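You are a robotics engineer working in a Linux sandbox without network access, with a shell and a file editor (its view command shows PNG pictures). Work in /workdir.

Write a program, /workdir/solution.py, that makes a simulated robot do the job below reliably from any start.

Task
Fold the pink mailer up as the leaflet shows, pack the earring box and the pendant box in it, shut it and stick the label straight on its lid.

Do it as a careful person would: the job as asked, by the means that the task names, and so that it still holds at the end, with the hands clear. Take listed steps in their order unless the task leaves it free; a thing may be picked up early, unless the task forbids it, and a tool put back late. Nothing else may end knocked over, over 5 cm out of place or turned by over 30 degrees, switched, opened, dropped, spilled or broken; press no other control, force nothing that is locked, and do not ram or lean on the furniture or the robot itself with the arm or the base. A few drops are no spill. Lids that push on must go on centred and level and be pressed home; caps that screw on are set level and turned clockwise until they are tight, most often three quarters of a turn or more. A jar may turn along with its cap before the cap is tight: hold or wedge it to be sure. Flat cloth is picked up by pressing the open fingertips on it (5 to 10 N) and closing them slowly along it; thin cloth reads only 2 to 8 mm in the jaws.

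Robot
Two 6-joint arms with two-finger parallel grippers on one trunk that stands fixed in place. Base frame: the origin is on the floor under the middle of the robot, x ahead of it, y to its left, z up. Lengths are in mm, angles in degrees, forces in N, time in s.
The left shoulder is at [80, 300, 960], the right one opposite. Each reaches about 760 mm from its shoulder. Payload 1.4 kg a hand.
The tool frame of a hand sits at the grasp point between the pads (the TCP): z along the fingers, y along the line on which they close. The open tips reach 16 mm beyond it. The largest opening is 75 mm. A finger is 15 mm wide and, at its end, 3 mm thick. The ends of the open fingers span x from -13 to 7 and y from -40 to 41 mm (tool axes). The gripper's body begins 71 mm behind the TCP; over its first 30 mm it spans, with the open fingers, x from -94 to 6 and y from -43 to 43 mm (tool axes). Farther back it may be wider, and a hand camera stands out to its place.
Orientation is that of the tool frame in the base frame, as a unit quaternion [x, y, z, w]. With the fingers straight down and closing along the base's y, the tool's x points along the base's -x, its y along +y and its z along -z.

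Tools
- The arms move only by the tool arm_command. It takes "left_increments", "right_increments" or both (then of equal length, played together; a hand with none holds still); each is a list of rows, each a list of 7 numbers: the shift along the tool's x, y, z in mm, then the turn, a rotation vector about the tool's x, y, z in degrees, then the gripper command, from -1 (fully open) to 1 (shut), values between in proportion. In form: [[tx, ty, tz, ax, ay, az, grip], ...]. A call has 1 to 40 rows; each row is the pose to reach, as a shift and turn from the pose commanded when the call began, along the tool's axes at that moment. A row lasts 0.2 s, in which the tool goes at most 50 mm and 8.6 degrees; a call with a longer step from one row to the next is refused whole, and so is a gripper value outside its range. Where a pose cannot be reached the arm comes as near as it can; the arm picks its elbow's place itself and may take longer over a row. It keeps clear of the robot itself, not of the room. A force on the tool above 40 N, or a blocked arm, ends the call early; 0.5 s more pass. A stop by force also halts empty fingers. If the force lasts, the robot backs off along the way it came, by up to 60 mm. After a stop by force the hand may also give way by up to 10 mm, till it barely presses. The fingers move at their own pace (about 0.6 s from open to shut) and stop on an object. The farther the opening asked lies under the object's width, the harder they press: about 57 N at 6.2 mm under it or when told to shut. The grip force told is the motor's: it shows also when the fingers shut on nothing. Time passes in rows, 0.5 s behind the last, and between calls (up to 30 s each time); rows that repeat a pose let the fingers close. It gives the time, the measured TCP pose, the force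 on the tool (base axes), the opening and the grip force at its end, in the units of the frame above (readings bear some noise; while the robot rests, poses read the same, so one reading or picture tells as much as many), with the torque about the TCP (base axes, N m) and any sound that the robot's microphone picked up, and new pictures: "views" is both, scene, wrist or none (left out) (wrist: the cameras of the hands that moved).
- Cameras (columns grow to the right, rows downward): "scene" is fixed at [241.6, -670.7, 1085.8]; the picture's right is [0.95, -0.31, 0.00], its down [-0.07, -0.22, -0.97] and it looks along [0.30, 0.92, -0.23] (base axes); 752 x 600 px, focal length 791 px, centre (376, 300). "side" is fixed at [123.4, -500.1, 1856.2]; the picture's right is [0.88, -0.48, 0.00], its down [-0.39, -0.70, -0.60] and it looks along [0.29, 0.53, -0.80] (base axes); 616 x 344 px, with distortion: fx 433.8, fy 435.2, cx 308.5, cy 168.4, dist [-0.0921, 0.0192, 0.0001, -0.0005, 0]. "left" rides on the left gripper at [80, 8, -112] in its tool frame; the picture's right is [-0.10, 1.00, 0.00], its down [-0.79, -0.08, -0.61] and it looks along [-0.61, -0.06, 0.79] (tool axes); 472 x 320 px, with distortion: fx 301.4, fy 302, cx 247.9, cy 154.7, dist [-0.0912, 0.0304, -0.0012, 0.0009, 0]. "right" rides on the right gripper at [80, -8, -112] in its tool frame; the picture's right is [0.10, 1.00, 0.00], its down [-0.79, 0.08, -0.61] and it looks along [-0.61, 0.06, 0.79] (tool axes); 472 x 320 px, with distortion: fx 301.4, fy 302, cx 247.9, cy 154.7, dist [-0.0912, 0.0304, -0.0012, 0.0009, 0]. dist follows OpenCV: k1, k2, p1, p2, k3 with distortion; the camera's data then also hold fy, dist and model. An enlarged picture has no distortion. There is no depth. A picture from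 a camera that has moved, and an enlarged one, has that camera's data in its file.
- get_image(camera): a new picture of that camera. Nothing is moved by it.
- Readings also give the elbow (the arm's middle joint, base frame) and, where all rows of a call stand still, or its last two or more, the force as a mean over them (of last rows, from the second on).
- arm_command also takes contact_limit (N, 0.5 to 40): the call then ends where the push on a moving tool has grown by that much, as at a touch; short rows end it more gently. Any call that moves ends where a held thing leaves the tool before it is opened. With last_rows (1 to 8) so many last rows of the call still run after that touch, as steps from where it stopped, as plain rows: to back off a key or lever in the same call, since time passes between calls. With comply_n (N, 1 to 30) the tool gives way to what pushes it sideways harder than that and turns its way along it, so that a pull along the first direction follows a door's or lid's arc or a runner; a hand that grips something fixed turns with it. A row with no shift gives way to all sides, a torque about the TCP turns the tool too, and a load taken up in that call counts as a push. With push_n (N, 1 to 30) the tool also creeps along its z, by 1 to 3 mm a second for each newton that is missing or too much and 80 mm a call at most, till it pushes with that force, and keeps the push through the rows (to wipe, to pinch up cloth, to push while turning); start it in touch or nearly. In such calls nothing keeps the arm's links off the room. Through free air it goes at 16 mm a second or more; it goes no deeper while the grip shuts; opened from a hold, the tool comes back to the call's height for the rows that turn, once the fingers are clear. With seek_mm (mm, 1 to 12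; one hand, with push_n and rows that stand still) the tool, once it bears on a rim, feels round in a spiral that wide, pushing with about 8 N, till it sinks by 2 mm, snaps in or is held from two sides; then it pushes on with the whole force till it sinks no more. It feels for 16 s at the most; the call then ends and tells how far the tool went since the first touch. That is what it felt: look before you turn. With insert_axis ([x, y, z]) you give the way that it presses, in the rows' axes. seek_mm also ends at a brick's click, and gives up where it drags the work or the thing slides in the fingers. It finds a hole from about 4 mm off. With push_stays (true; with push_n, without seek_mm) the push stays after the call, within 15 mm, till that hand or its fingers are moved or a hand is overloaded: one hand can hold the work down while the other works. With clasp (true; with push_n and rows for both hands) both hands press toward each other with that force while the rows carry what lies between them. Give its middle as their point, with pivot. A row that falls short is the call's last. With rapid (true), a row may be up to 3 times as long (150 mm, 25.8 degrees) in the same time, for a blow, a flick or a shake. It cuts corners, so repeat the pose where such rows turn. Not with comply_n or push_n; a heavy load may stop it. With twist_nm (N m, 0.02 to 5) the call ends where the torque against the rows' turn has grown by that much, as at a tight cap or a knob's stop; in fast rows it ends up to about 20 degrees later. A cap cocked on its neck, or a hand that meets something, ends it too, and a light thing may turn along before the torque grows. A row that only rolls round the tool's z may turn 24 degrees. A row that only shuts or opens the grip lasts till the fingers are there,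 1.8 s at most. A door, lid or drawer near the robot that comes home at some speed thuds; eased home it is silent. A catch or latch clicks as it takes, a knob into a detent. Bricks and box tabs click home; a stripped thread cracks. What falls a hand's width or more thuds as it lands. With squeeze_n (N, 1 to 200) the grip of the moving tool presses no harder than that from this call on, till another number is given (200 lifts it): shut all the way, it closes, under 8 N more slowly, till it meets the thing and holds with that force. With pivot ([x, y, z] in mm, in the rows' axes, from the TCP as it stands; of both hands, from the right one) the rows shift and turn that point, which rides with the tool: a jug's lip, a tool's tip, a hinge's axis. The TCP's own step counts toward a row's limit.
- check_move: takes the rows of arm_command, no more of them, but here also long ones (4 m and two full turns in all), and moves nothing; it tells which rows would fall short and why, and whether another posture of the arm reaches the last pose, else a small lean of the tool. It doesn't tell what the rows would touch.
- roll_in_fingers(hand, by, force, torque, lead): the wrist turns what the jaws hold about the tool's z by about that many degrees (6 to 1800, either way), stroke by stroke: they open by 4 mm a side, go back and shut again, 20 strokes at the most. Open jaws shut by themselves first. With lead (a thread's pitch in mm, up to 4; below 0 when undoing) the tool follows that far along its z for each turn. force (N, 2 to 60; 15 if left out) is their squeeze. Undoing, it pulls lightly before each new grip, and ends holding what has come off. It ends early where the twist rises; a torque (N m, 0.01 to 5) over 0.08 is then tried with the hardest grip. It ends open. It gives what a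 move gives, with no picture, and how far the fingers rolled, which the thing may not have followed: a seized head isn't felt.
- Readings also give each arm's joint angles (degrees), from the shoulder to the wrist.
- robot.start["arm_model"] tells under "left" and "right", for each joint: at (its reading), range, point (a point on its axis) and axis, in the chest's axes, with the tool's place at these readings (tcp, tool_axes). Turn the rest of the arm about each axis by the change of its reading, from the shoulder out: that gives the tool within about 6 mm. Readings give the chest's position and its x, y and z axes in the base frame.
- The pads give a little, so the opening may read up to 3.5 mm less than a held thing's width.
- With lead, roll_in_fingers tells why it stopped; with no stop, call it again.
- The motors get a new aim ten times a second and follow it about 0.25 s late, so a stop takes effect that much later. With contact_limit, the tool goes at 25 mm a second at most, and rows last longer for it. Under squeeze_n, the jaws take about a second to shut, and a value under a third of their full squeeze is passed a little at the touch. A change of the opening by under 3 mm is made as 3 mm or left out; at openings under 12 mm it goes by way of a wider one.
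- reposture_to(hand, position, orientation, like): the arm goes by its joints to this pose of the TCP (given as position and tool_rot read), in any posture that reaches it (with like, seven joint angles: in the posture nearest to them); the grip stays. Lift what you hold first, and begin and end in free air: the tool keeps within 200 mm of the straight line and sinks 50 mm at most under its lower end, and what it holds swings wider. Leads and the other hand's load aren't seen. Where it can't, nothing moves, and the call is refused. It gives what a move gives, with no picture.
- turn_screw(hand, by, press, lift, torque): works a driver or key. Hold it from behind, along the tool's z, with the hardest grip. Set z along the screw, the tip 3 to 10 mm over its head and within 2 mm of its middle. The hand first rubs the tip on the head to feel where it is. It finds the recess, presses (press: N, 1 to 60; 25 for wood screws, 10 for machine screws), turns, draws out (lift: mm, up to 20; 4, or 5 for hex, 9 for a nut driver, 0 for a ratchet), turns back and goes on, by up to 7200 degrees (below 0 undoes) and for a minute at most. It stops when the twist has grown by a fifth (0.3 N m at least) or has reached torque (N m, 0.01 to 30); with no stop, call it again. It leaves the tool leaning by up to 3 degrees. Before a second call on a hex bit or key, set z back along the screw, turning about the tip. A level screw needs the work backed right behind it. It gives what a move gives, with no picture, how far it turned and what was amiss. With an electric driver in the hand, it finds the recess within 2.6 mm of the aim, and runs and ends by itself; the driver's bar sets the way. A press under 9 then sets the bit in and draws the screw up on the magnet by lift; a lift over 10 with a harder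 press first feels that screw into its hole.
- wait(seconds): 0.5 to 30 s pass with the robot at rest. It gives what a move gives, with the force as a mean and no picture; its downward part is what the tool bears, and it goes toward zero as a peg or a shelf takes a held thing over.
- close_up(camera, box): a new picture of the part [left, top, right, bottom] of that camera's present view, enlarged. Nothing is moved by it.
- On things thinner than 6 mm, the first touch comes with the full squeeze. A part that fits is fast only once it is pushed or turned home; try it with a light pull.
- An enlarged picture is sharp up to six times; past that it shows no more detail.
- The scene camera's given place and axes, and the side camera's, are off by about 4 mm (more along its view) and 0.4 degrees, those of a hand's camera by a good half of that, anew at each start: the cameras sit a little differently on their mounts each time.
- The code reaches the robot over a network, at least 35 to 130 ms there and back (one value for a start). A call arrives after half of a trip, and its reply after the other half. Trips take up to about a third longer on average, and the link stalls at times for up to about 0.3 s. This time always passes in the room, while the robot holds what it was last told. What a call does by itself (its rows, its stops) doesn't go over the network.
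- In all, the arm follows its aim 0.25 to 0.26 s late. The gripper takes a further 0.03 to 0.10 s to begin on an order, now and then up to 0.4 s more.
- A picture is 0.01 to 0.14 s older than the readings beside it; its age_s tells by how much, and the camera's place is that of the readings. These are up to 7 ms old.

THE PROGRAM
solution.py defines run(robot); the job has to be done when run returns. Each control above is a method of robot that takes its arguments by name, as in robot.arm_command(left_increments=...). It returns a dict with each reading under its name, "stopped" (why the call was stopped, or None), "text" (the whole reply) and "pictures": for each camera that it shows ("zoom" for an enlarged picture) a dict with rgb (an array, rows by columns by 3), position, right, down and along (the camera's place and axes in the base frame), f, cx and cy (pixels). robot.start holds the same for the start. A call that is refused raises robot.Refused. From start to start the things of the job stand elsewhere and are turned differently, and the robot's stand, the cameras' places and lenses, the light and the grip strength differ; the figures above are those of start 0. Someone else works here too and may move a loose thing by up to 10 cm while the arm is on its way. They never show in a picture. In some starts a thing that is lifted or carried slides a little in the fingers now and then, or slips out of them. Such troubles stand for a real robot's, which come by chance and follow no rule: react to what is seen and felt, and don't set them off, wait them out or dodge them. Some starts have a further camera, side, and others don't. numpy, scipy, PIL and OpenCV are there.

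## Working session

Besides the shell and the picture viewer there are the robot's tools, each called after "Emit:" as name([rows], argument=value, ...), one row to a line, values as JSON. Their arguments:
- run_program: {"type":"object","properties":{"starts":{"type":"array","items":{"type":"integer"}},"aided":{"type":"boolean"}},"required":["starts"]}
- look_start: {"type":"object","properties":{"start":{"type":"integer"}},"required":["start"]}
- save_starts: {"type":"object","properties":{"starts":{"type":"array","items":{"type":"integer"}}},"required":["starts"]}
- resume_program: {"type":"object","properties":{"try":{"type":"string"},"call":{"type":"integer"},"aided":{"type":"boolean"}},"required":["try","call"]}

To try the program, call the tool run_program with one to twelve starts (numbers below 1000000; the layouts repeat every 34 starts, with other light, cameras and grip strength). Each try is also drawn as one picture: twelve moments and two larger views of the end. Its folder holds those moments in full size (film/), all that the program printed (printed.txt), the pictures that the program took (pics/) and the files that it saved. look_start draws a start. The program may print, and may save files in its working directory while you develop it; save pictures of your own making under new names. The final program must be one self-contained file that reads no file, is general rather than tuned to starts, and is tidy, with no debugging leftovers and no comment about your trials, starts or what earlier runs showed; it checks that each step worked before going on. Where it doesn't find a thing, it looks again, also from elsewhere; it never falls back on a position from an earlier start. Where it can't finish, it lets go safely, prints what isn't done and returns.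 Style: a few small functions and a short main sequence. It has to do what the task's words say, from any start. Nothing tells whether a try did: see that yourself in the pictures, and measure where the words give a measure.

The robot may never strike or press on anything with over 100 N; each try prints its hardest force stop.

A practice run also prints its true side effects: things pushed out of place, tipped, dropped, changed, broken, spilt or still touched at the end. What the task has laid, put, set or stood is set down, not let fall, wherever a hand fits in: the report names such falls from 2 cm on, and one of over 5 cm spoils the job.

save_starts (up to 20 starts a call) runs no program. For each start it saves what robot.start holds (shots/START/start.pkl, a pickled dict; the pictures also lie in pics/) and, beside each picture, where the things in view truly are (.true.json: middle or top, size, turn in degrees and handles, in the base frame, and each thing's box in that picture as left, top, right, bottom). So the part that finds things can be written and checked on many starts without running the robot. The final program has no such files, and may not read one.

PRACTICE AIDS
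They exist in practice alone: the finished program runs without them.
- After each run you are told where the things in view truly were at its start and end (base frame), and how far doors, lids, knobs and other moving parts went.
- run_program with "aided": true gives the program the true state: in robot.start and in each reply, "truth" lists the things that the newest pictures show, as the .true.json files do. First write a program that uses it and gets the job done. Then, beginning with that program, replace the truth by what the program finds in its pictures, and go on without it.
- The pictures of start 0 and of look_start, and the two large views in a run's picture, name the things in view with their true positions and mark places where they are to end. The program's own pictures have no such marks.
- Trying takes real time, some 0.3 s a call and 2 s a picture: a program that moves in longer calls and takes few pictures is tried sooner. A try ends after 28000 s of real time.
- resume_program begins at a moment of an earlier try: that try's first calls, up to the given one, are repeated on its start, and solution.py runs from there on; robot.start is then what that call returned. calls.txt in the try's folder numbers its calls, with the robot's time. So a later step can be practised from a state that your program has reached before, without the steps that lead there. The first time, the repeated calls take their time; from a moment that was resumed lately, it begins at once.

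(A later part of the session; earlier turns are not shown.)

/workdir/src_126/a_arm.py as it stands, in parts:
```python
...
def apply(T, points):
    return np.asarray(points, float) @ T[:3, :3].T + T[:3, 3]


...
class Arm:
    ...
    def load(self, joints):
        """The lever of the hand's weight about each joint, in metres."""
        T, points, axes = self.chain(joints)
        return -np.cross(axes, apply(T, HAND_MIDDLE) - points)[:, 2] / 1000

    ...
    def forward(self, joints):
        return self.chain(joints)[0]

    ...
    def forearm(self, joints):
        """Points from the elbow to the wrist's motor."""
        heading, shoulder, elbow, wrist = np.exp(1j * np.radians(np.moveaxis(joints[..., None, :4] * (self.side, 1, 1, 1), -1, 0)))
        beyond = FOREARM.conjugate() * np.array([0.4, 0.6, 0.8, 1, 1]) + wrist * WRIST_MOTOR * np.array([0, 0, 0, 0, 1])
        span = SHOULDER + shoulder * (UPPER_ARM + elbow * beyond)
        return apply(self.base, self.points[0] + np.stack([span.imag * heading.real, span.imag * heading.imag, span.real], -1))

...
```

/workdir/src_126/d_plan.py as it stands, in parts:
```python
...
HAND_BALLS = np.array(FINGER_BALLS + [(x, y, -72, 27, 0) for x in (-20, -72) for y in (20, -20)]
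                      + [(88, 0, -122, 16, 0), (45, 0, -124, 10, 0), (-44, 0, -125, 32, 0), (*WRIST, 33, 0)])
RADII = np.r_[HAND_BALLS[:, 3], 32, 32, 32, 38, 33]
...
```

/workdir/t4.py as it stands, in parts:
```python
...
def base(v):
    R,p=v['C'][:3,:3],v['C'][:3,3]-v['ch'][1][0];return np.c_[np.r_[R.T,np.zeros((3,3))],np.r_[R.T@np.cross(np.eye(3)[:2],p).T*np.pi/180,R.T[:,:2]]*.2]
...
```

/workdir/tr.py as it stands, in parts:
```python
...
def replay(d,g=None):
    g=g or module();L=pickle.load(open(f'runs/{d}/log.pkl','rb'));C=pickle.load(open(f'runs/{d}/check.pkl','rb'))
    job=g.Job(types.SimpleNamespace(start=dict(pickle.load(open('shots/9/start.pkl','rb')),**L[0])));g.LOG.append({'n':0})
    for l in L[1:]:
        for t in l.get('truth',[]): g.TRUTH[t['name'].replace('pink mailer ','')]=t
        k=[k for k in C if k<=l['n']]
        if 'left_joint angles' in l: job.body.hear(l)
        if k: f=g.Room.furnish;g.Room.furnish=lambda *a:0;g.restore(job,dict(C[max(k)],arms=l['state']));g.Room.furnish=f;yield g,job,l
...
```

View /workdir/runs/126_start323/film.png

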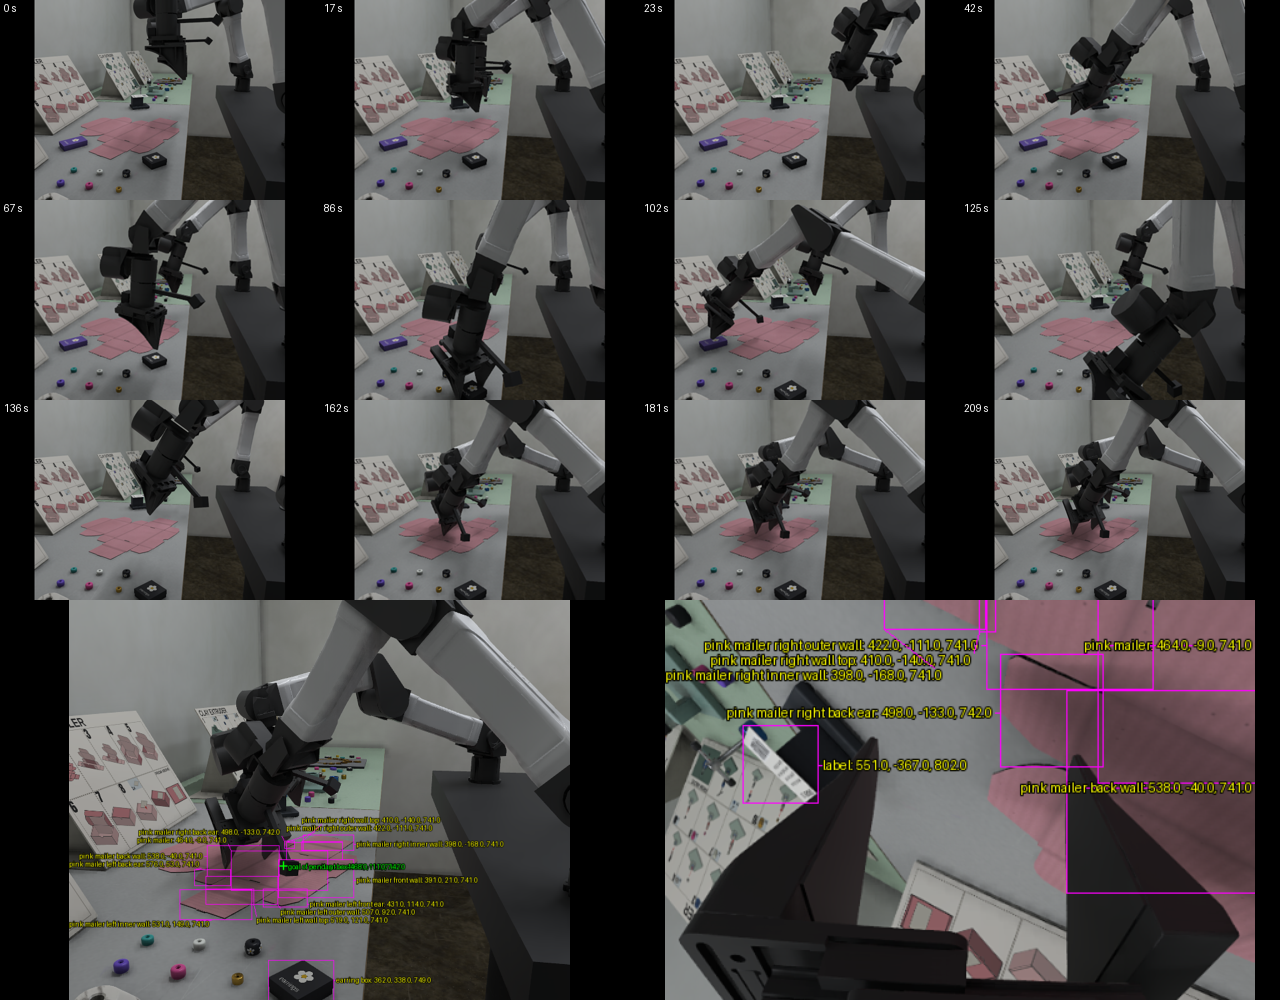

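```bash
cd /workdir && cat src/d_plan.py; cat src/dev2.py; cat build.py; cat final.py
```

```text
ORIGIN = lying(0, 0, 0)
FINGER_BALLS = [(x, side * y, z, r, side) for side in (1, -1) for x, y, z, r in ((1, 0, 11, 5), (-4, 3, -22, 10), (-30, 3, -25, 10))]
HAND_BALLS = np.array(FINGER_BALLS + [(x, y, -72, 27, 0) for x in (-20, -72) for y in (20, -20)]
                      + [(88, 0, -122, 16, 0), (45, 0, -124, 10, 0), (-44, 0, -125, 32, 0), (*WRIST, 33, 0)])
RADII = np.r_[HAND_BALLS[:, 3], 32, 32, 32, 38, 33]
GUARD = np.array([189, 0, 865])  # the robot halts a command that takes a ball's middle behind and below this
GIVE = 2.5  # mm by which the command lies beyond the arm for each newton of push


class Rehearsal(Body):
    """Stands in for the body, and notes where an action takes each hand and which waypoints fall together."""

    def __init__(self, body, action, *arguments):
        self.left, self.right = self.arms = [copy(arm) for arm in body.arms]
        self.ways, self.busy, self.meetings = {arm: [] for arm in self.arms}, set(), []
        self.result = action(self, *arguments)

    def go(self, arm, *ways, **options):
        self.busy.add(arm)
        for arm.at in ways:
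            self.ways[arm].append(arm.at)
            if len(self.busy) == 2:
                self.meetings.append([len(noted) - 1 for noted in self.ways.values()])

    def hop(self, arm, end, height=110):
        self.go(arm, *[arm.at.above(height)] * (arm in self.busy), end.above(height), end)

    def park(self, arm, mailer):
        self.go(arm, arm.at.above(110))
        self.busy.discard(arm)

    def lag(self, arm):
        return np.zeros(3)

    def heard_click(self):
        return True

    def wait(self, *arguments):
        pass

    feel = verify = expect = wait
    note = wait


def shortfall(room, wanted):
    return (1 - room / wanted).clip(0) ** 2


def motions(places):
    """The motions that take a thing from the origin to places (x, y, yaw)."""
    return np.array([lying(*place, -TABLE) for place in places])


def clearance(left, right, meetings):
    """The least room between the two arms, fingers aside, over the pairs of waypoints that fall together."""
    bulky = slice(len(FINGER_BALLS), None)
    a, b = (balls[:, index, bulky] for balls, index in zip((left, right), np.transpose(meetings)))
    squares = (a * a).sum(-1)[..., None] + (b * b).sum(-1)[..., None, :] - 2 * a @ b.swapaxes(2, 3)
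    return (np.sqrt(squares.min(1)) - RADII[bulky] - RADII[bulky, None]).min((1, 2))


def opened(mask, shape):
    return cv2.morphologyEx(np.uint8(mask), cv2.MORPH_OPEN, np.ones(shape)) > 0


def look_up(grid, points):
    cells = np.rint((points - GRID[0, 0])[..., :grid.ndim] / CELL).astype(int)
    return grid[tuple(np.moveaxis(cells.clip(0, np.subtract(grid.shape, 1)), -1, 0))]


class Room:
    """The table's front edge and how high the things on the table stand."""

    def __init__(self, views, mailer, boxes, label):
        rough, x = share(views, 'plain') < 0.45, GRID[:, :1, 0]
        self.edge = x[(rough[:, 40:-40].mean(1, keepdims=True) > 0.7) & (x < mailer.frame[0, 3])].max(initial=0) - CELL
        rough &= (off_blank(mailer.frame, GRID) > 12) & (x > self.edge + 15)
        for thing, margin in [(box, 18) for box in boxes] + [(label, 35)]:
            rough &= outside(thing.faces[:1] + np.multiply.outer([[0], [margin]], X), GRID) > margin
        behind_boards = np.maximum.accumulate(opened(ndimage.maximum_filter1d(rough & (x > self.edge + 100), 5, 0, origin=2), (1, 25)), 0).cumsum(0)
        self.heights = np.max([18 * rough, 90 * opened(rough, (10, 10)), (2.2 * CELL * behind_boards).clip(0, 220),
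                               66 * (outside(label.faces, GRID) < 10), 125 * (GRID[..., 0] < 168)], 0)
        self.furnish(boxes)

    def furnish(self, boxes):
        """Reckons the distance to the nearest obstacle, along the table and through the air."""
        heights = np.max([self.heights] + [22 * (outside(box.faces[:1], GRID) < 4) for box in boxes], 0)
        self.ground = CELL * signed_distance((heights > 0) & (GRID[..., 0] > self.edge) | (GRID[..., 0] < self.edge - 50)) + 4
        heights, self.air = np.maximum(heights, 2.5 * (GRID[..., 0] < self.edge)), np.inf
        for height in np.unique(heights)[1:]:
            beside, over = np.float32(CELL * signed_distance(heights >= height))[..., None], np.float32(np.arange(0, 280, CELL) - height)
            self.air = np.minimum(self.air, np.hypot(beside.clip(0), over.clip(0)) + np.maximum(beside, over).clip(max=0) + 4)

    def crowding(self, thing, moves):
        """How much a thing would crowd its neighbours or the table's edge after each motion; from 1 on it touches."""
        shape = thing.shape()
        points = rim_points(shape, 12) * (1, 1, 0)
        points = points[np.unique(points // 12, axis=0, return_index=True)[1]]
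        points = points[outside(shape[:1] if thing.size else shape, points * 1.03) > 0]
        rim, floor = ((moves[:, :3, :3] @ p.T + moves[:, :3, 3:]).swapaxes(1, 2) for p in (points, shape[0]))
        return shortfall(look_up(self.ground, rim).min(1), 12) + shortfall(floor[..., 0].min(1) - self.edge + 35, 50)

    def strain(self, rehearsal, moves):
        """How near an action comes, after each motion, to joint limits, obstacles and the other arm; from 1 on it fails."""
        strain, bulks = np.zeros(len(moves)), []
        for arm, ways in rehearsal.ways.items():
            if ways:
                joints, margin = arm.solve(moves[:, None] @ np.array([w.tool for w in ways]))
                hands = np.array([apply(w.tool, HAND_BALLS[:, :3] + np.outer(HAND_BALLS[:, 4], Y) * w.opening / 2) for w in ways])
                balls = np.concatenate([hands @ moves[:, None, :3, :3].swapaxes(2, 3) + moves[:, None, None, :3, 3], arm.forearm(joints)], 2)
                strain += shortfall(margin.min(1) - 1, 5) + shortfall((look_up(self.air, balls) - RADII).min((1, 2)), 14)
                x, _, z = np.moveaxis(balls - apply(arm.base, GUARD), -1, 0)
                strain += shortfall((x + 2 * z.clip(0)).min((1, 2)), 22)
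                WHY.append((arm.name[0], margin.min(1), (look_up(self.air, balls) - RADII).min((1, 2)), (x + 2 * z.clip(0)).min((1, 2))))
                pushes = np.array([w.push for w in ways]) @ moves[:, :3, :3].swapaxes(1, 2)
                bulks.append((balls, balls + GIVE * pushes[:, :, None]))
        if rehearsal.meetings:
            truly, as_commanded = (clearance(*pair, rehearsal.meetings) for pair in zip(*bulks))
            strain += shortfall(np.minimum(truly, as_commanded), 30)
            WHY.append(('a', truly, as_commanded))
        return strain


def back_slope(mailer):
    return mailer.seen.get('back', 0) - mailer.seen.get('floor', 0)


def handles(mailer):
    """The ways to grip the mailer at the origin, as side of the hand and waypoint: by a locked wall or else by a back ear."""
    def standing(name):
        return [(side, ORIGIN @ np.diag([side, 1, 1, 1])) for side in (1, -1) if mailer.angles.get((name, side), 0) > 60]
    return ([(side, grip) for side, frame in standing('wall') for grip in (on_side_wall(frame, 45), on_side_wall(frame, 30), on_front_wall(frame))]
            or [(side, on_back_ear(frame, back_slope(mailer), (22 + facing * (pitch - 20) / 3, 10), pointing(90 * facing, pitch), 46))
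                for (_, frame), side, facing, pitch in product(standing('back ear'), (1, -1), (1, -1), (20, 42))])


def take(body, side, grip):
    pinch(body, body.pair(side)[0], grip)


class Routes:
    """The places to which the mailer can be slid over the table, with changes of grip."""

    def __init__(self, body, room, mailer):
        here, self.handles = place_of(mailer.frame), handles(mailer)
        askew = round(((90 - here[2]) % 360 - 180) / 5)
        cells = np.array(list(product(range(-16, 17), range(-24, 25), range(min(0, askew - 8), max(0, askew + 8) + 1))))
        places = here + cells * (15, 15, 5)
        near = (abs(places[:, :2] - (435, 30)) < np.maximum((150, 200), abs(here[:2] - (435, 30)) + 20)).all(1)
        crowding = room.crowding(mailer, motions(places[near]))
        free = crowding < max(0.8, room.crowding(mailer, motions([here]))[0] + 0.3)
        cells, places, crowding = cells[near][free], places[near][free], crowding[free]
        moves = motions(places)
        strains = np.array([room.strain(Rehearsal(body, take, *handle), moves) for handle in self.handles])
        self.handle, node = np.nonzero(strains < 0.8)
        cells, self.places, toll = cells[node], places[node], 1 + 20 * (strains + crowding)[self.handle, node]
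        a, b = cKDTree(np.c_[cells, 1.25 * np.eye(len(strains))[self.handle]]).query_pairs(1.8, output_type='ndarray').T
        lengths = np.linalg.norm(cells[a] - cells[b], axis=1) + 12 * (self.handle[a] != self.handle[b])
        graph = sparse.csr_matrix((lengths * (toll[a] + toll[b]) / 2, (a, b)), (len(node),) * 2)
        self.costs, self.previous, _ = dijkstra(graph, False, np.flatnonzero(~cells.any(1)), return_predecessors=True, min_only=True)
        self.costs += 2 * abs(cells[:, 2] - askew) + abs(self.places[:, 1]) / 12
        order = np.argsort(self.costs)
        goals = order[np.unique(node[order], return_index=True)[1]]
        self.goals = thinned(goals[np.isfinite(self.costs[goals]) & (abs(cells[goals, 2] - askew) <= 8)], 1000)

    def first_leg(self, goal):
        """The grip with which the route to a goal begins, and the places that it goes through in that grip."""
        route = [goal]
        while self.previous[route[0]] >= 0:
            route.insert(0, self.previous[route[0]])
        handle = self.handle[route[0]]
        return self.handles[handle], self.places[list(takewhile(lambda node: self.handle[node] == handle, route))]


import pickle,base64,zlib,time,sys
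np.set_printoptions(precision=2,suppress=True,linewidth=200)
LOG=[];TRUTH={};WHY=[];JOB=[];CHECK={};GAUGE=[];LAST={};DRY=False;OUT=[]
class Spy:
    def __init__(s,r):
        s.r=r;s.start=r.start;s.Refused=r.Refused;s.n=CALL0;s.note('start',{},r.start)
    def note(s,name,kw,r):
        for t in r.get('truth',[]): TRUTH[t['name'].replace('pink mailer ','')]=t
        LOG.append(dict(r,call=name,kw=kw,n=s.n,state=[[np.asarray(x).tolist() for x in(a.aim,a.trend,a.goal,a.offsets,a.at.point,a.at.R,a.at.opening,a.at.tip,a.at.push,a.base)] for j in JOB for a in j.body.arms]))
        for k in r:
            if 'out of reach' in k: note(f'SHORT {k[:5]} {r[k]}')
            if not k.startswith(('left_','right_','chest','time_s','text','stopped','pictures','truth','taken','arm_model','stops so','left hand out','right hand out','left joints','right joints')) and 'times;' not in k: note(f'!! {k} {r[k]}')
    def __getattr__(s,name):
        def f(**kw):
            r=getattr(s.r,name)(**kw);s.n+=1;s.note(name,kw,r);return r
        return f
SHORT={'front wall':('F','front'),'back wall':('B','back'),'lid':('Lid','lid'),'tuck flap':('Tk','tuck')}
for w,sd in(('left',-1),('right',1)):
    for a,b,c in(('front ear','FE','front ear'),('back ear','BE','back ear'),('outer wall','O','wall'),('wall top','T','rim'),('inner wall','I','lining'),('lid wing','W','wing')): SHORT[f'{w} {a}']=(w[0]+b,(c,sd))
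def true_frame(n='pink mailer'):
    m=TRUTH[n];F=lying(*m['centre'][:2],m['yaw']);return GAUGE[0]@F if GAUGE else F
def tuck_truth(arm):
    if DRY or 'tuck flap' not in TRUTH or 'lid' not in TRUTH: return np.eye(4)
    return own(true_frame(),arm)@pose((0,51,.75),turn(X,TRUTH.get('back wall',{'now':90})['now']-90))@pose((0,0,58.4),turn(X,TRUTH['lid']['now']))@pose((0,0,99.6),turn(X,TRUTH['tuck flap']['now']))
def brief():
    now={s:f"{TRUTH[n]['now']:.0f}" for n,(s,_) in SHORT.items() if n in TRUTH and abs(TRUTH[n]['now']-float(LAST.get(s,0)))>2.5}
    if 'pink mailer' in TRUTH and GAUGE and (p:=place_of(true_frame())) is not None and abs(p-LAST.get('p',0)).max()>2.5: LAST['p']=p;now['M']='%.0f,%.0f,%.0f'%tuple(p)
    LAST.update(now);return ' '.join(k+v for k,v in now.items())
def note(text,frame=None,arm=None):
    if text=='SNAP': JOB[0].pictures(JOB[0].cameras)
    OUT.append(f"{LOG[-1]['n']} {text} {'' if arm is None else apply(np.linalg.inv(frame),arm.fingertip).round(1)} {brief()}")
    if DRY: sys.stdout.write(OUT[-1]+'\n')
    elif 'FH' in globals(): open('notes.txt','a').write(OUT[-1]+'\n')
print=note
Body.note=lambda s,*a:DRY or note(*a)
def compare(job):
    if DRY: return
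    if 'pink mailer' not in TRUTH: return note(f"at {place_of(job.mailer.frame).round()} "+' '.join(f"{s}{job.mailer.seen[c]:.0f}" for s,c in SHORT.values() if c in job.mailer.seen))
    e=place_of(inverse(true_frame())@job.mailer.frame)
    if 'label' in TRUTH and abs((p:=place_of(inverse(true_frame()@LABEL_PLACE)@true_frame('label')))[:2]).max()<70: note(f"label {p.round(1)} z{TRUTH['label']['centre'][2]}")
    note(f"err {e.round(1)} "+' '.join(f"{s}~{job.mailer.seen.get(c,0):.0f}/{TRUTH[n]['now']:.0f}" for n,(s,c) in SHORT.items() if n in TRUTH and s[1:] not in('T','I') and abs(job.mailer.seen.get(c,0)-TRUTH[n]['now'])>(25 if 'E' in s else 7)))
def unreachable(arm,end,joints,miss):
    if miss<1 and 'unreach' not in OUT[-1]: note(f'unreachable {arm.name} {end.point.round()} {joints.round()} {miss:.0f}')
def state(job):
    return dict(cams=[(c.error,c.grey,c.gripper) for c in job.cameras],things=[(t.frame,dict(t.angles)) for t in[job.mailer,job.label]+job.boxes],names=[b.name for b in job.boxes],room=(job.room.edge,np.uint8(job.room.heights)),gauge=list(GAUGE))
def restore(job,s):
    for a,x in zip(job.body.arms,s['arms']):
        x=[np.array(v) for v in x];a.aim,a.trend,a.goal,a.offsets=x[:4];a.at=Way(x[4],x[5],float(x[6]),x[7],x[8]);a.base=x[9]
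    for c,x in zip(job.cameras,s['cams']): c.error,c.grey,c.gripper=x
    job.boxes=[b for n in s['names'] for b in job.boxes if b.name==n]
    for t,x in zip([job.mailer,job.label]+job.boxes,s['things']): t.frame,t.angles=x
    job.room=Room.__new__(Room);job.room.edge,job.room.heights=s['room'];job.room.furnish(job.boxes);job.stand=job.label.frame;GAUGE[:]=s['gauge']
def run(robot):
    import faulthandler;global FH;FH=open('fault.txt','w');faulthandler.enable(FH)
    robot=Spy(robot);job=Job(robot);JOB[:]=[job];boxes=list(job.boxes);k=-1;note('go')
    try:
        if STATE:
            s=pickle.loads(zlib.decompress(base64.b64decode(STATE)));restore(job,s);k=s['step'];job.mailer.frame=true_frame() if s['stale'] else job.mailer.frame
        else:
            job.insist('survey',job.survey)
            if 'pink mailer' in TRUTH: GAUGE[:]=[job.mailer.frame@inverse(true_frame())]
        if k<0 and STOP>=0: CHECK[robot.n]=dict(state(job),step=-1);clear_table(job);k=0
        if 'trial' in globals() or STOP<0: return STOP<0 or trial(job)
        left,job.boxes=job.boxes,boxes;steps=plan_steps(job);job.boxes=left
        for k in range(k,min(STOP,len(steps))):
            CHECK[robot.n]=dict(state(job),step=k);WHY.clear();job.insist(steps[k].name,job.do,steps[k:])
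        note('DONE')
    except Mishap as m: note(f'GAVE UP {m}')
    finally:
        if not DRY:
            pickle.dump(LOG,open('log.pkl','wb'));pickle.dump(CHECK,open('check.pkl','wb'));open('notes.txt','w').write('\n'.join(OUT)+'\n');sys.stdout.write(OUT[-1]+'\n')
import sys,pickle,glob,zlib,base64
def source(at=None,stop=99,extra=''):
    st='';call=0
    if at:
        d,call=at.split(':');call=int(call);d=glob.glob(f'runs/{d}*')[0] if '_' not in d else 'runs/'+d
        C=pickle.load(open(d+'/check.pkl','rb'));s=C[max(k for k in C if k<=call)];s['stale']=call not in C;s['arms']=[l for l in pickle.load(open(d+'/log.pkl','rb')) if l['n']==call][0]['state']
        st=base64.b64encode(zlib.compress(pickle.dumps(s))).decode()
    return ''.join(open(f'src/{f}.py').read() for f in('a_arm','b_see','c_fold','d_plan','e_job','dev2'))+f'STATE={st!r};CALL0={call};STOP={stop}\n'+extra
if __name__=='__main__':
    a=dict(x.split('=',1) for x in sys.argv[1:]);s=source(a.get('at'),int(a.get('stop',99)),a.get('x','')+'\n'+(open(a['f']).read() if 'f' in a else ''));compile(s,'s','exec');open('solution.py','w').write(s)
import re
HEAD='"""Folds the pink mailer, packs the earring box and the pendant box in it, shuts it and sticks the label on its lid."""\n'
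TITLES=dict(b_see='Seeing',c_fold='Handling',d_plan='Planning',e_job='The job')
s=HEAD
for f in('a_arm','b_see','c_fold','d_plan','e_job'):
    t=''.join(l for l in open(f'src/{f}.py') if not re.match(r'\s*((body\.)?note\(|compare\(|WHY\.|unreachable\(|note = wait)',l)).strip('\n')+'\n'
    s+=(f'\n\n# ---- {TITLES[f]} ----\n\n' if f in TITLES else '')+t
assert not re.search(r'\b(note\(|WHY|truth|TRUTH|compare)',s)
compile(s,'s','exec');open('solution.py','w').write(s);print(len(s.split('\n')),'lines')
```

```bash
cd /workdir && python build.py stop=0 x="TRIES=4" && cat ns.py tr.py tl.py
```

```text
"""python ns.py RUN [starts] : notes, shortened"""
import sys,glob,re
def short(d,full=False):
    out=[]
    for l in open(d+'/notes.txt'):
        l=re.sub(r'\s+',' ',l).replace('[ ','[').replace(' ]',']').strip()
        m=re.match(r'\d+ fit \w+ (\d+) (\d+)(.*)',l)
        if m and int(m[1])>130+4*int(m[2]): l=m[3].strip()
        m=re.match(r'\d+ err \[(\S+) (\S+) (\S+)\](.*)',l)
        if m and max(abs(float(x)) for x in m.groups()[:3])<2.5: l=m[4].strip()
        if re.match(r'\d+ (go|spot.* 0\.[4-9]|spot.* 1\.)',l): l=''
        if l: out.append(l)
    return out
if __name__=='__main__':
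    for d in sorted(glob.glob(f'runs/{sys.argv[1]}*')):
        sel=[a.split(':') for a in sys.argv[2:] if a.split(':')[0]==d.split('start')[1]]
        if len(sys.argv)>2 and not sel: continue
        try: o=short(d)
        except OSError: print(d,'no notes');continue
        if not sel: o=[l for l in o if re.search(r': |GAVE|DONE|unreach|SHORT|calib|stopped|thud|\d err',l)];o=[re.sub(r'( [lr]?[A-Z][A-Za-z]{0,2}-?\d+[,\d-]*)+$','',l)[:90] for l in o]
        elif len(sel[0])>1:
            n=0;a,b=map(int,(sel[0][1:]+[9999])[:2]);o=[l for l in o if a<=(n:=int(l.split()[0]) if l.split()[0].isdigit() else n)<=b]
        print('==',d[5:],' | '.join(o))
"""python tr.py RUN from to : fingertips in the true mailer frame per call"""
import sys,pickle,types,glob,numpy as np,build
def module():
    mod=types.ModuleType('sol');sys.modules['sol']=mod;exec(compile(build.source(),'solution.py','exec'),mod.__dict__);return mod
def replay(d,g=None):
    g=g or module();L=pickle.load(open(f'runs/{d}/log.pkl','rb'));C=pickle.load(open(f'runs/{d}/check.pkl','rb'))
    job=g.Job(types.SimpleNamespace(start=dict(pickle.load(open('shots/9/start.pkl','rb')),**L[0])));g.LOG.append({'n':0})
    for l in L[1:]:
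        for t in l.get('truth',[]): g.TRUTH[t['name'].replace('pink mailer ','')]=t
        k=[k for k in C if k<=l['n']]
        if 'left_joint angles' in l: job.body.hear(l)
        if k: f=g.Room.furnish;g.Room.furnish=lambda *a:0;g.restore(job,dict(C[max(k)],arms=l['state']));g.Room.furnish=f;yield g,job,l
if __name__=='__main__':
    for g,job,l in replay(sys.argv[1]):
        b=g.brief()
        if int(sys.argv[2])<=l['n']<=int(sys.argv[3]):
            F=g.inverse(g.true_frame(*sys.argv[4:]))
            print(l['n'],l['call'][:3],*[f"{a.name[0]}{g.apply(F,a.fingertip).round(1)} want{g.apply(F,a.at.point).round(0)} w{a.width} g{l[a.name+'_grip_force']} f{(F[:3,:3]@l[a.name+'_wrist_force']).round(0)}" for a in job.body.arms if a.name+'_increments' in l['kw']],b,l.get('stopped') or '')
"""python tl.py RUN from to word... : truth of named things, and the hands, call by call"""
import pickle,numpy as np,sys
L=pickle.load(open(f'runs/{sys.argv[1]}/log.pkl','rb'));last={}
for l in L:
    o=[]
    for t in l.get('truth',[]):
        if any(t['name'].endswith(w) for w in sys.argv[4:]):
            v=(*np.round(t['centre']),round(t.get('yaw',t.get('now',0))))
            if last.get(t['name'])!=v or l['n']==int(sys.argv[2]): o.append(f"{t['name'].replace('pink mailer ','')} {[int(x) for x in v]}");last[t['name']]=v
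    if int(sys.argv[2])<=l['n']<=int(sys.argv[3]): print(l['n'],l['call'][:5],l.get('time_s',''),*[np.round(l[k]).astype(int) for k in('left_position','left_width','right_position','right_width') if k in l],*l['pictures'],*o)
```

Emit:
run_program(starts=[323], aided=true)

```text
start 323: the program ran to its end; ended at 180 s after 89 calls; force stops 0; side effects: mailer is still touched; picture: runs/127_start323/film.png
truly, at the start (base frame, mm): pink mailer middle [463.0, -6.0, 741.0], turned -114.0 degrees; earring box middle [377.0, 197.0, 749.0], turned 133.0 degrees; pink mailer inside top [467.0, -8.0, 742.0], turned -114.0 degrees; pendant box middle [655.0, 124.0, 749.0], turned 138.0 degrees; label middle [551.0, -367.0, 802.0], turned -62.0 degrees; pink mailer right front ear middle [350.0, -66.0, 741.0], turned to -0.0 degrees (shut 90.0, open 0.0); pink mailer right inner wall middle [392.0, -163.0, 741.0], turned to -0.0 degrees (shut 90.0, open 0.0); pink mailer right wall top middle [405.0, -135.0, 741.0], turned to -0.0 degrees (shut 90.0, open 0.0); pink mailer right outer wall middle [418.0, -107.0, 741.0], turned to -0.0 degrees (shut 90.0, open 0.0); pink mailer front wall middle [391.0, 27.0, 741.0], turned to 0.0 degrees (shut 90.0, open 0.0); pink mailer right back ear middle [493.0, -130.0, 741.0], turned to 0.0 degrees (shut 90.0, open 0.0); pink mailer left front ear middle [434.0, 118.0, 741.0], turned to -0.0 degrees (shut 90.0, open 0.0); daisy clay bead middle [435.0, 270.0, 748.0], turned -90.0 degrees; pink mailer back wall middle [536.0, -39.0, 741.0], turned to -0.0 degrees (shut 90.0, open 0.0); pink mailer left outer wall middle [509.0, 94.0, 741.0], turned to -0.0 degrees (shut 90.0, open 0.0); pink mailer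 left wall top middle [522.0, 122.0, 741.0], turned to -0.0 degrees (shut 90.0, open 0.0)
truly, at the end (base frame, mm): pink mailer middle [473.0, -7.0, 741.0], turned -114.0 degrees; earring box middle [361.0, 339.0, 749.0], turned 142.0 degrees; pink mailer inside top [477.0, -8.0, 742.0], turned -114.0 degrees; pendant box middle [356.0, 439.0, 749.0], turned 138.0 degrees; label middle [551.0, -367.0, 802.0], turned -62.0 degrees; pink mailer back wall middle [546.0, -39.0, 741.0], turned to 0.0 degrees (shut 90.0, open 0.0); pink mailer left outer wall middle [517.0, 94.0, 741.0], turned to 0.0 degrees (shut 90.0, open 0.0); pink mailer right back ear middle [504.0, -130.0, 742.0], turned to 2.2 degrees (shut 90.0, open 0.0); pink mailer left back ear middle [585.0, 54.0, 741.0], turned to 0.1 degrees (shut 90.0, open 0.0); pink mailer right outer wall middle [429.0, -108.0, 741.0], turned to 0.2 degrees (shut 90.0, open 0.0); pink mailer right wall top middle [416.0, -136.0, 741.0], turned to -0.1 degrees (shut 90.0, open 0.0); pink mailer left wall top middle [530.0, 123.0, 741.0], turned to 0.0 degrees (shut 90.0, open 0.0); pink mailer front wall middle [400.0, 25.0, 741.0], turned to 0.1 degrees (shut 90.0, open 0.0); pink mailer right inner wall middle [404.0, -164.0, 741.0], turned to -0.1 degrees (shut 90.0, open 0.0); pink mailer left front ear middle [442.0, 117.0, 741.0], turned to 0.0 degrees (shut 90.0, open 0.0); pink mailer right lid wing middle [582.0, -157.0, 741.0], turned to -0.0 degrees (shut 90.0, open 0.0)
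truly, parts that move: pink mailer right front ear turns from 90 (shut) to 0 (open) degrees: -0 at the start, -0 to -0 on the way, -0 at the end; pink mailer right inner wall turns from 90 (shut) to 0 (open) degrees: -0 at the start, -0.1 to -0 on the way, -0.1 at the end; pink mailer right wall top turns from 90 (shut) to 0 (open) degrees: -0 at the start, -0.1 to -0 on the way, -0.1 at the end; pink mailer right outer wall turns from 90 (shut) to 0 (open) degrees: -0 at the start, -0 to 0.2 on the way, 0.2 at the end; pink mailer front wall turns from 90 (shut) to 0 (open) degrees: 0 at the start, 0 to 0.1 on the way, 0.1 at the end; pink mailer right back ear turns from 90 (shut) to 0 (open) degrees: 0 at the start, 0 to 2.2 on the way, 2.2 at the end; pink mailer left front ear turns from 90 (shut) to 0 (open) degrees: -0 at the start, -0 to -0 on the way, 0 at the end; pink mailer back wall turns from 90 (shut) to 0 (open) degrees: -0 at the start, -0 to -0 on the way, 0 at the end
89 GAVE UP crease a back ear
```

```bash
cd /workdir && python ns.py 127 323:48; python tr.py 127_start323 69 89; python - <<'EOF'
import pickle
L=pickle.load(open('runs/127_start323/log.pkl','rb'))
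for l in L:
    if l['n']>=69:
        t=l['text']
        print(l['n'],{k:len(v) for k,v in l['kw'].items() if 'incr' in k},t[:260].split('time_s')[0].replace('\n',' | '))
EOF
```

```text
== 127_start323 49 aside earring box here 1.80 best 0.07 [365 340 -130] | 51 gripped [2.6 -0.4 0.5] | 52 box 48.5 | 53 box 48.5 | 57 aside pendant box here 25.12 best 0.22 [365 440 -50] | 59 gripped [-3.4 -0.5 4.1] | 60 box 49.8 | 62 box 49.8 | 69 crease a back ear 0.00 [1, 22, 1, 1, 70, 36, 42] | 73 edge [47. -1.6 0.9] | 74 pried [6.8 2.8 23.] | 74 crease a back ear: the ear slipped off the fingertip | 75 SHORT left row 5 (row 5: the arm would meet the other arm; short by 3.0 mm and 1.0 degrees) | 76 unreachable right [476. -125. 821.] [32. 71. 31. 90. 124. 55.] -1 M467,-9,-113 | 78 SHORT right row 3 (row 3: the arm would meet the other arm; short by 4.0 mm and 1.0 degrees) | 79 SHORT left row 1 (row 1: the arm would meet the other arm; short by 33.0 mm and 5.0 degrees) M464,-14,-113 | 79 crease a back ear: the arm cannot get there | 80 SHORT left row 1 (row 1: the arm would meet the other arm; short by 33.0 mm and 5.0 degrees) M467,-12,-113 | 80 unreachable right [482. -115. 826.] [32. 71. 33. 88. 124. 55.] 1 | 82 SHORT right row 2 (row 2: the arm would meet the other arm; short by 9.0 mm and 1.0 degrees) | 82 unreachable right [477. -98. 880.] [34. 75. 14. 104. 123. 57.] -19 | 83 SHORT right row 1 (row 1: the arm would meet the other arm; short by 18.0 mm and 1.0 degrees) | 84 SHORT left row 1 (row 1: the arm would meet the other arm; short by 33.0 mm and 5.0 degrees) M464,-16,-113 | 84 crease a back ear: the arm cannot get there | 85 SHORT left row 1 (row 1: the arm would meet the other arm; short by 35.0 mm and 5.0 degrees) M468,-12,-113 | 85 unreachable right [483. -114. 823.] [33.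 72. 33. 87. 124. 55.] 0 | 87 SHORT right row 1 (row 1: the arm would meet the other arm; short by 4.0 mm and 1.0 degrees) | 87 unreachable right [478. -97. 877.] [34. 75. 14. 104. 123. 57.] -19 | 88 SHORT right row 1 (row 1: the arm would meet the other arm; short by 29.0 mm and 2.0 degrees) | 89 SHORT left row 1 (row 1: the arm would meet the other arm; short by 34.0 mm and 5.0 degrees) M474,-9,-114 | 89 crease a back ear: the arm cannot get there | 89 GAVE UP crease a back ear
69 get  
70 arm l[-49.1  35.4  12.2] want[-50.  36.  12.] w0.0 g45.1 f[-1.  1.  2.]  
71 arm l[-48.2  34.6  -1.1] want[-50.  36.   1.] w0.0 g45.4 f[-0. -1. 11.]  
72 arm r[135.7  69.4  12.2] want[136.  70.  10.] w0.0 g45.3 f[1. 0. 2.]  
73 arm r[126.1  67.7   0.9] want[124.  69.  -1.] w0.0 g45.1 f[11. -4.  4.]  
74 arm r[86.6 69.3 23. ] want[116.  66.  30.] w0.0 g45.4 f[ 7. -3.  0.]  
75 arm l[-49.4  34.4  -0.3] want[-49.  35.   1.] w0.0 g45.4 f[-1. -2.  9.]  
76 arm r[110.6  61.3  31.1] want[117.  65.  30.] w30.0 g0.1 f[ 1. -1.  1.] M467,-9,-113 
77 arm r[99.5 56.3 71. ] want[102.  54.  84.] w30.0 g0.1 f[1. 2. 1.]  
78 arm r[97.7 53.  70.6] want[452.  14. 200.] w30.0 g0.0 f[0. 1. 0.]  
79 arm l[-53.6  36.2   0.2] want[-194. -171.  150.] w30.0 g0.0 f[-1. -0.  4.] M464,-14,-113 
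80 arm l[-47.1  27.1  16.5] want[-56.  29.  17.] w0.0 g45.2 f[-0. -2.  5.] M467,-12,-113 
81 arm r[85.9 56.6 84.9] want[89. 55. 86.] w42.2 g0.0 f[-4.  2. -0.]  
82 arm r[87.9 54.7 82.7] want[ 75.  44. 140.] w42.2 g0.1 f[ 7. -4. -1.]  
83 arm r[94.6 52.1 67.5] want[450.  13. 200.] w42.2 g0.1 f[ 7. -4. -1.]  
84 arm l[-54.7  36.7   0.5] want[-195. -172.  150.] w41.8 g0.0 f[-2. -0.  4.] M464,-16,-113 
85 arm l[-47.3  26.9  16.2] want[-55.  30.  17.] w0.0 g40.2 f[ 1. -1.  4.] M468,-12,-113 
86 arm r[84.5 55.9 86.1] want[88. 54. 83.] w54.5 g0.0 f[ 6. -3. -1.]  
87 arm r[87.  54.6 83.2] want[ 74.  42. 137.] w54.5 g0.1 f[-1.  1.  1.]  
88 arm r[95.3 50.9 66.4] want[451.  12. 200.] w54.5 g0.0 f[-1.  1.  1.]  
89 arm l[-34.   27.3   0.7] want[-182. -181.  150.] w54.0 g0.1 f[0. 0. 5.] M474,-9,-114 
69 {} taken
70 {'left_increments': 26} 
71 {'left_increments': 12} 
72 {'right_increments': 26} 
73 {'right_increments': 11} 
74 {'right_increments': 15} 
75 {'left_increments': 12} 
76 {'right_increments': 7} 
77 {'right_increments': 7} 
78 {'right_increments': 26} 
79 {'left_increments': 27} 
80 {'left_increments': 9} 
81 {'right_increments': 8} 
82 {'right_increments': 7} 
83 {'right_increments': 22} 
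84 {'left_increments': 27} 
85 {'left_increments': 10} 
86 {'right_increments': 9} 
87 {'right_increments': 7} 
88 {'right_increments': 22} 
89 {'left_increments': 27} 
```

```bash
cd /workdir && cat > nr.py <<'EOF'
"""python nr.py RUN from to: nearest balls of the two arms (actual/commanded)"""
import sys,numpy as np,tr
names=['f+tip','f+1','f+2','f-tip','f-1','f-2','b20+','b20-','b72+','b72-','cam','stalk','neck','wrist','fa.4','fa.6','fa.8','fa1','motor']
def balls(g,a,q,w):
    T=a.forward(q);return np.r_[g.apply(T,g.HAND_BALLS[:,:3]+np.outer(g.HAND_BALLS[:,4],g.Y)*w/2),a.forearm(q)]
def near(g,A,B):
    D=np.linalg.norm(A[:,None]-B,axis=2)-g.RADII-g.RADII[:,None];o=np.dstack(np.unravel_index(np.argsort(D.ravel()),D.shape))[0][:2]
    return ' '.join(f'{names[i]}/{names[j]} {D[i,j]:.0f}' for i,j in o)
if __name__=='__main__':
  for g,job,l in tr.replay(sys.argv[1]):
    if int(sys.argv[2])<=l['n']<=int(sys.argv[3]):
        L,R=job.body.arms
        act=[balls(g,a,a.links+a.offsets,a.width) for a in(L,R)];cmd=[balls(g,a,a.aim+a.offsets,a.width) for a in(L,R)]
        print(l['n'],'act',near(g,*act),'| Lcmd',near(g,cmd[0],act[1]),'| Rcmd',near(g,act[0],cmd[1]),'| both',near(g,*cmd))
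        if l['n']==int(sys.argv[2]):
            for n,p,q in zip(names,*act): print('   ',n,p.round(),q.round())
            print(L.offsets,R.offsets,L.base[:3,3],R.base[:3,3])
EOF
python nr.py 127_start323 74 83
```

```text
74 act b72-/b20+ 19 motor/motor 20 | Lcmd motor/motor 31 motor/wrist 37 | Rcmd motor/motor 18 b72-/neck 19 | both motor/motor 25 motor/wrist 33
    f+tip [517.  21. 746.] [ 499. -115.  769.]
    f+1 [506.  36. 774.] [498. -97. 798.]
    f+2 [518.  24. 794.] [ 520. -102.  810.]
    f-tip [517.  21. 746.] [ 499. -115.  769.]
    f-1 [502.  32. 774.] [ 495. -102.  800.]
    f-2 [514.  20. 794.] [ 518. -107.  812.]
    b20+ [502.  64. 822.] [508. -63. 840.]
    b20- [474.  35. 822.] [492. -96. 855.]
    b72+ [530.  37. 857.] [555. -76. 859.]
    b72- [502.   8. 857.] [ 539. -109.  874.]
    cam [407. 129. 787.] [393. -27. 849.]
    stalk [429. 108. 817.] [431. -37. 867.]
    neck [476.  62. 877.] [511. -59. 901.]
    wrist [456.  81. 908.] [502. -39. 936.]
    fa.4 [ 316.  158. 1067.] [ 380. -112. 1037.]
    fa.6 [ 349.  140. 1032.] [ 422.  -87. 1028.]
    fa.8 [381. 122. 998.] [ 465.  -61. 1019.]
    fa1 [413. 104. 964.] [ 507.  -35. 1009.]
    motor [502.  54. 954.] [561.  -3. 930.]
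[-0.29  1.   -0.78  1.43 -1.05  1.2 ] [-0.41  0.52 -0.36  2.12 -0.66  1.58] [27.64  3.15 -3.37] [25.35 -3.01 -1.72]
75 act motor/motor 21 b72-/b20+ 22 | Lcmd b72-/b20+ 18 motor/motor 19 | Rcmd motor/motor 18 b72-/neck 19 | both motor/motor 16 b72-/b20+ 16
76 act b72+/motor 21 motor/motor 22 | Lcmd motor/motor 21 motor/wrist 33 | Rcmd b72+/motor 20 b72-/motor 22 | both motor/motor 24 motor/wrist 35
77 act motor/motor 7 b72-/b20+ 22 | Lcmd motor/motor 23 motor/wrist 38 | Rcmd motor/motor 0 motor/wrist 20 | both motor/motor 13 motor/wrist 32
78 act motor/motor 2 b72-/b20+ 19 | Lcmd motor/motor 19 motor/wrist 35 | Rcmd b72-/b72+ 432 motor/b72+ 439 | both motor/b72+ 445 b72-/b72+ 449
79 act motor/motor 5 b72-/b20+ 20 | Lcmd b72-/fa1 207 b72-/wrist 214 | Rcmd motor/motor -0 motor/wrist 18 | both b72-/fa1 202 b72-/wrist 212
80 act motor/motor 4 b72-/b20+ 17 | Lcmd motor/motor 5 b72-/b20+ 19 | Rcmd motor/motor -1 b72-/b20+ 15 | both motor/motor 2 b72-/b20+ 19
81 act motor/motor 6 b72-/b20+ 17 | Lcmd motor/motor 23 motor/wrist 37 | Rcmd motor/motor 6 b72-/b20+ 21 | both motor/motor 26 motor/wrist 42
82 act motor/motor 4 b72-/b20+ 17 | Lcmd motor/motor 20 motor/wrist 35 | Rcmd motor/motor -18 b72-/b20+ 5 | both motor/motor -6 motor/wrist 19
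83 act motor/motor 0 b72-/b20+ 14 | Lcmd motor/motor 17 motor/wrist 33 | Rcmd b72-/b72+ 429 b72-/f+2 432 | both motor/b72+ 445 b72-/f+2 448
```

```bash
cd /workdir && ls runs/127_start323/film; grep -h "would meet" runs/*/notes.txt | sed -E 's/.*SHORT (left|right).*would meet (the other arm|[a-z ]+);.*/\1 \2/' | sort | uniq -c; grep -l "would meet the other" runs/1[0-2]*/notes.txt | while read f; do echo "== $f"; grep -B2 "would meet the other" $f | cut -c1-120 | head -6; done
```

```text
00_0s.png
01_10s.png
02_23s.png
03_37s.png
04_51s.png
05_77s.png
06_94s.png
07_116s.png
08_132s.png
09_144s.png
10_171s.png
11_180s.png
      1 117 SHORT right row 34 (row 34: the arm would meet the robot's body; short by 3.0 mm and 0.0 degrees)  
      1 122 SHORT left  row 28 (row 28: the arm would meet the robot's body; short by 6.0 mm and 0.0 degrees)  
      1 233 SHORT right row 7 (row 7: the arm would meet the robot's body; short by 4.0 mm and 0.0 degrees)  
      1 273 SHORT left  row 15 (row 15: the arm would meet the robot's body; short by 10.0 mm and 0.0 degrees)  
      1 287 SHORT left  row 15 (row 15: the arm would meet the robot's body; short by 10.0 mm and 0.0 degrees)  
      1 301 SHORT left  row 15 (row 15: the arm would meet the robot's body; short by 10.0 mm and 0.0 degrees)  
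      1 306 SHORT left  row 15 (row 15: the arm would meet the robot's body; short by 4.0 mm and 0.0 degrees)  
      1 315 SHORT left  row 15 (row 15: the arm would meet the robot's body; short by 9.0 mm and 0.0 degrees)  
      1 320 SHORT left  row 15 (row 15: the arm would meet the robot's body; short by 11.0 mm and 0.0 degrees)  
      1 332 SHORT left  row 2 (row 2: the arm would meet the robot's body; short by 4.0 mm and 0.0 degrees)  
      1 334 SHORT left  row 15 (row 15: the arm would meet the robot's body; short by 10.0 mm and 0.0 degrees)  
      1 338 SHORT left  row 18 (row 18: the arm would meet the robot's body; short by 7.0 mm and 1.0 degrees)  Lid9 lW7 M324,-268,-40
      1 340 SHORT left  row 3 (row 3: the arm would meet the robot's body; short by 37.0 mm and 5.0 degrees)  lW4
      1 348 SHORT left  row 15 (row 15: the arm would meet the robot's body; short by 10.0 mm and 0.0 degrees)  
      1 349 SHORT right row 20 (row 20: the arm would meet the robot's body; short by 8.0 mm and 0.0 degrees)  
      1 351 SHORT left  row 19 (row 19: the arm would meet the robot's body; short by 10.0 mm and 4.0 degrees)  lW1 M305,-299,-20
      1 352 SHORT left  row 1 (row 1: the arm would meet the robot's body; short by 10.0 mm and 1.0 degrees)  
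      1 353 SHORT left  row 1 (row 1: the arm would meet the robot's body; short by 13.0 mm and 1.0 degrees)  
      1 354 SHORT left  row 1 (row 1: the arm would meet the robot's body; short by 22.0 mm and 1.0 degrees)  
      1 358 SHORT left  row 1 (row 1: the arm would meet the robot's body; short by 8.0 mm and 2.0 degrees)  
      1 359 SHORT left  row 1 (row 1: the arm would meet the robot's body; short by 9.0 mm and 2.0 degrees)  
      1 360 SHORT left  row 1 (row 1: the arm would meet the robot's body; short by 14.0 mm and 2.0 degrees)  
      1 361 SHORT left  row 1 (row 1: the arm would meet the robot's body; short by 20.0 mm and 2.0 degrees)  
      1 362 SHORT left  row 15 (row 15: the arm would meet the robot's body; short by 11.0 mm and 0.0 degrees)  
      1 365 SHORT left  row 1 (row 1: the arm would meet the robot's body; short by 9.0 mm and 2.0 degrees)  
      1 366 SHORT left  row 1 (row 1: the arm would meet the robot's body; short by 10.0 mm and 2.0 degrees)  
      1 367 SHORT left  row 1 (row 1: the arm would meet the robot's body; short by 15.0 mm and 2.0 degrees)  
      1 368 SHORT left  row 1 (row 1: the arm would meet the robot's body; short by 20.0 mm and 2.0 degrees)  
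      1 372 SHORT left  row 1 (row 1: the arm would meet the robot's body; short by 10.0 mm and 2.0 degrees)  
      1 54 SHORT left  row 6 (row 6: the arm would meet the robot's body; short by 4.0 mm and 0.0 degrees)  
      1 55 SHORT left  row 1 (row 1: the arm would meet the robot's body; short by 15.0 mm and 1.0 degrees)  
      1 62 SHORT left  row 10 (row 10: the arm would meet the robot's body; short by 4.0 mm and 0.0 degrees)  
      1 62 SHORT left  row 9 (row 9: the arm would meet the robot's body; short by 4.0 mm and 0.0 degrees)  
      1 88 SHORT left  row 25 (row 25: the arm would meet the robot's body; short by 11.0 mm and 0.0 degrees)  
     41 left the other arm
      8 right the other arm
== runs/100_start38/notes.txt
112 arc 160 1.3 [-42.1  -2.8  22.1] F147 lFE-15 rFE-15
113 flat [-45.2  -1.8  14.3] F158 lFE-53 rFE-53
116 SHORT right row 7 (row 7: the arm would meet the other arm; short by 4.0 mm and 0.0 degrees)  F95 lFE-41 rFE-41
== runs/106_start55/notes.txt
139 arc 102 2.1 [-16.2  -0.6  50.5] F97 rBE93 rO1
140 arc 125 2.1 [-36.6  -0.3  43.2] F122
141 SHORT left  row 4 (row 4: the arm would meet the other arm; short by 10.0 mm and 1.0 degrees)  F135 rFE0
141 arc 160 3.5 [-45.2   0.4  36. ] 
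142 flat [-55.3   1.9  21.1] F154 lFE-38 rFE-38
144 SHORT left  row 2 (row 2: the arm would meet the other arm; short by 6.0 mm and 1.0 degrees)  lFE-51 rFE-51
== runs/107_start55/notes.txt
139 arc 102 1.6 [-15.4  -2.8  48.3] F99 rO1
140 arc 125 1.6 [-34.1  -1.5  41. ] F123 rBE93
141 SHORT left  row 4 (row 4: the arm would meet the other arm; short by 8.0 mm and 1.0 degrees)  F137
141 arc 160 2.8 [-43.2  -2.3  32.8] 
142 flat [-51.7  -1.   19.4] F155 lFE-41 rFE-41
144 SHORT left  row 3 (row 3: the arm would meet the other arm; short by 15.0 mm and 2.0 degrees)  F149
== runs/108_start92/notes.txt
254 roll  lO90 lT101 lI13
257 pinched 6.2  lT76 lI104 M386,-1,-87
258 SHORT left  row 7 (row 7: the arm would meet the other arm; short by 8.0 mm and 1.0 degrees)  
259 SHORT left  row 1 (row 1: the arm would meet the other arm; short by 15.0 mm and 2.0 degrees)  
259 seated 6.0  
261 pinched 5.8  lT85 lI95 M385,4,-86
== runs/110_start74/notes.txt
310 gripped [-1.1  1.   1.6] 
311 box 48.4  
313 SHORT left  row 10 (row 10: the arm would meet the other arm; short by 3.0 mm and 0.0 degrees)  
313 pack the earring box: the arm cannot get there  
314 SHORT left  row 1 (row 1: the arm would meet the other arm; short by 14.0 mm and 2.0 degrees)  
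314 pack the earring box: the arm cannot get there  
== runs/116_start236/notes.txt
65 pried [10.6  0.  20.8] rBE3
65 crease a back ear: the ear slipped off the fingertip  
68 SHORT left  row 6 (row 6: the arm would meet the other arm; short by 6.0 mm and 0.0 degrees)  
== runs/120_start249/notes.txt
324 fit pink 752 60  
324 err [ 0.1 -1.8 -0. ]   
325 SHORT left  row 17 (row 17: the arm would meet the other arm; short by 12.0 mm and 2.0 degrees)  M325,-208,-57
325 pack the pendant box: the arm cannot get there  
326 SHORT left  row 1 (row 1: the arm would meet the other arm; short by 9.0 mm and 1.0 degrees)  
== runs/120_start259/notes.txt
235 under [111.8  -9.4   7.3] lO8 lT5 lI4
236 roll  lO88 lT100 lI14
239 SHORT left  row 4 (row 4: the arm would meet the other arm; short by 5.0 mm and 2.0 degrees)  lT76 lI99
239 pinched 9.7  
240 SHORT left  row 1 (row 1: the arm would meet the other arm; short by 6.0 mm and 2.0 degrees)  
== runs/125_start270/notes.txt
65 pried [ 9.3  2.  23.8] 
65 crease a back ear: the ear slipped off the fingertip  
68 SHORT left  row 6 (row 6: the arm would meet the other arm; short by 6.0 mm and 0.0 degrees)  
== runs/127_start323/notes.txt
74 pried [ 6.8  2.8 23. ] 
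74 crease a back ear: the ear slipped off the fingertip  
75 SHORT left  row 5 (row 5: the arm would meet the other arm; short by 3.0 mm and 1.0 degrees)  
76 unreachable right [ 476. -125.  821.] [ 32.  71.  31.  90. 124.  55.] -1  M467,-9,-113
78 SHORT right row 3 (row 3: the arm would meet the other arm; short by 4.0 mm and 1.0 degrees)  
79 SHORT left  row 1 (row 1: the arm would meet the other arm; short by 33.0 mm and 5.0 degrees)  M464,-14,-113
```

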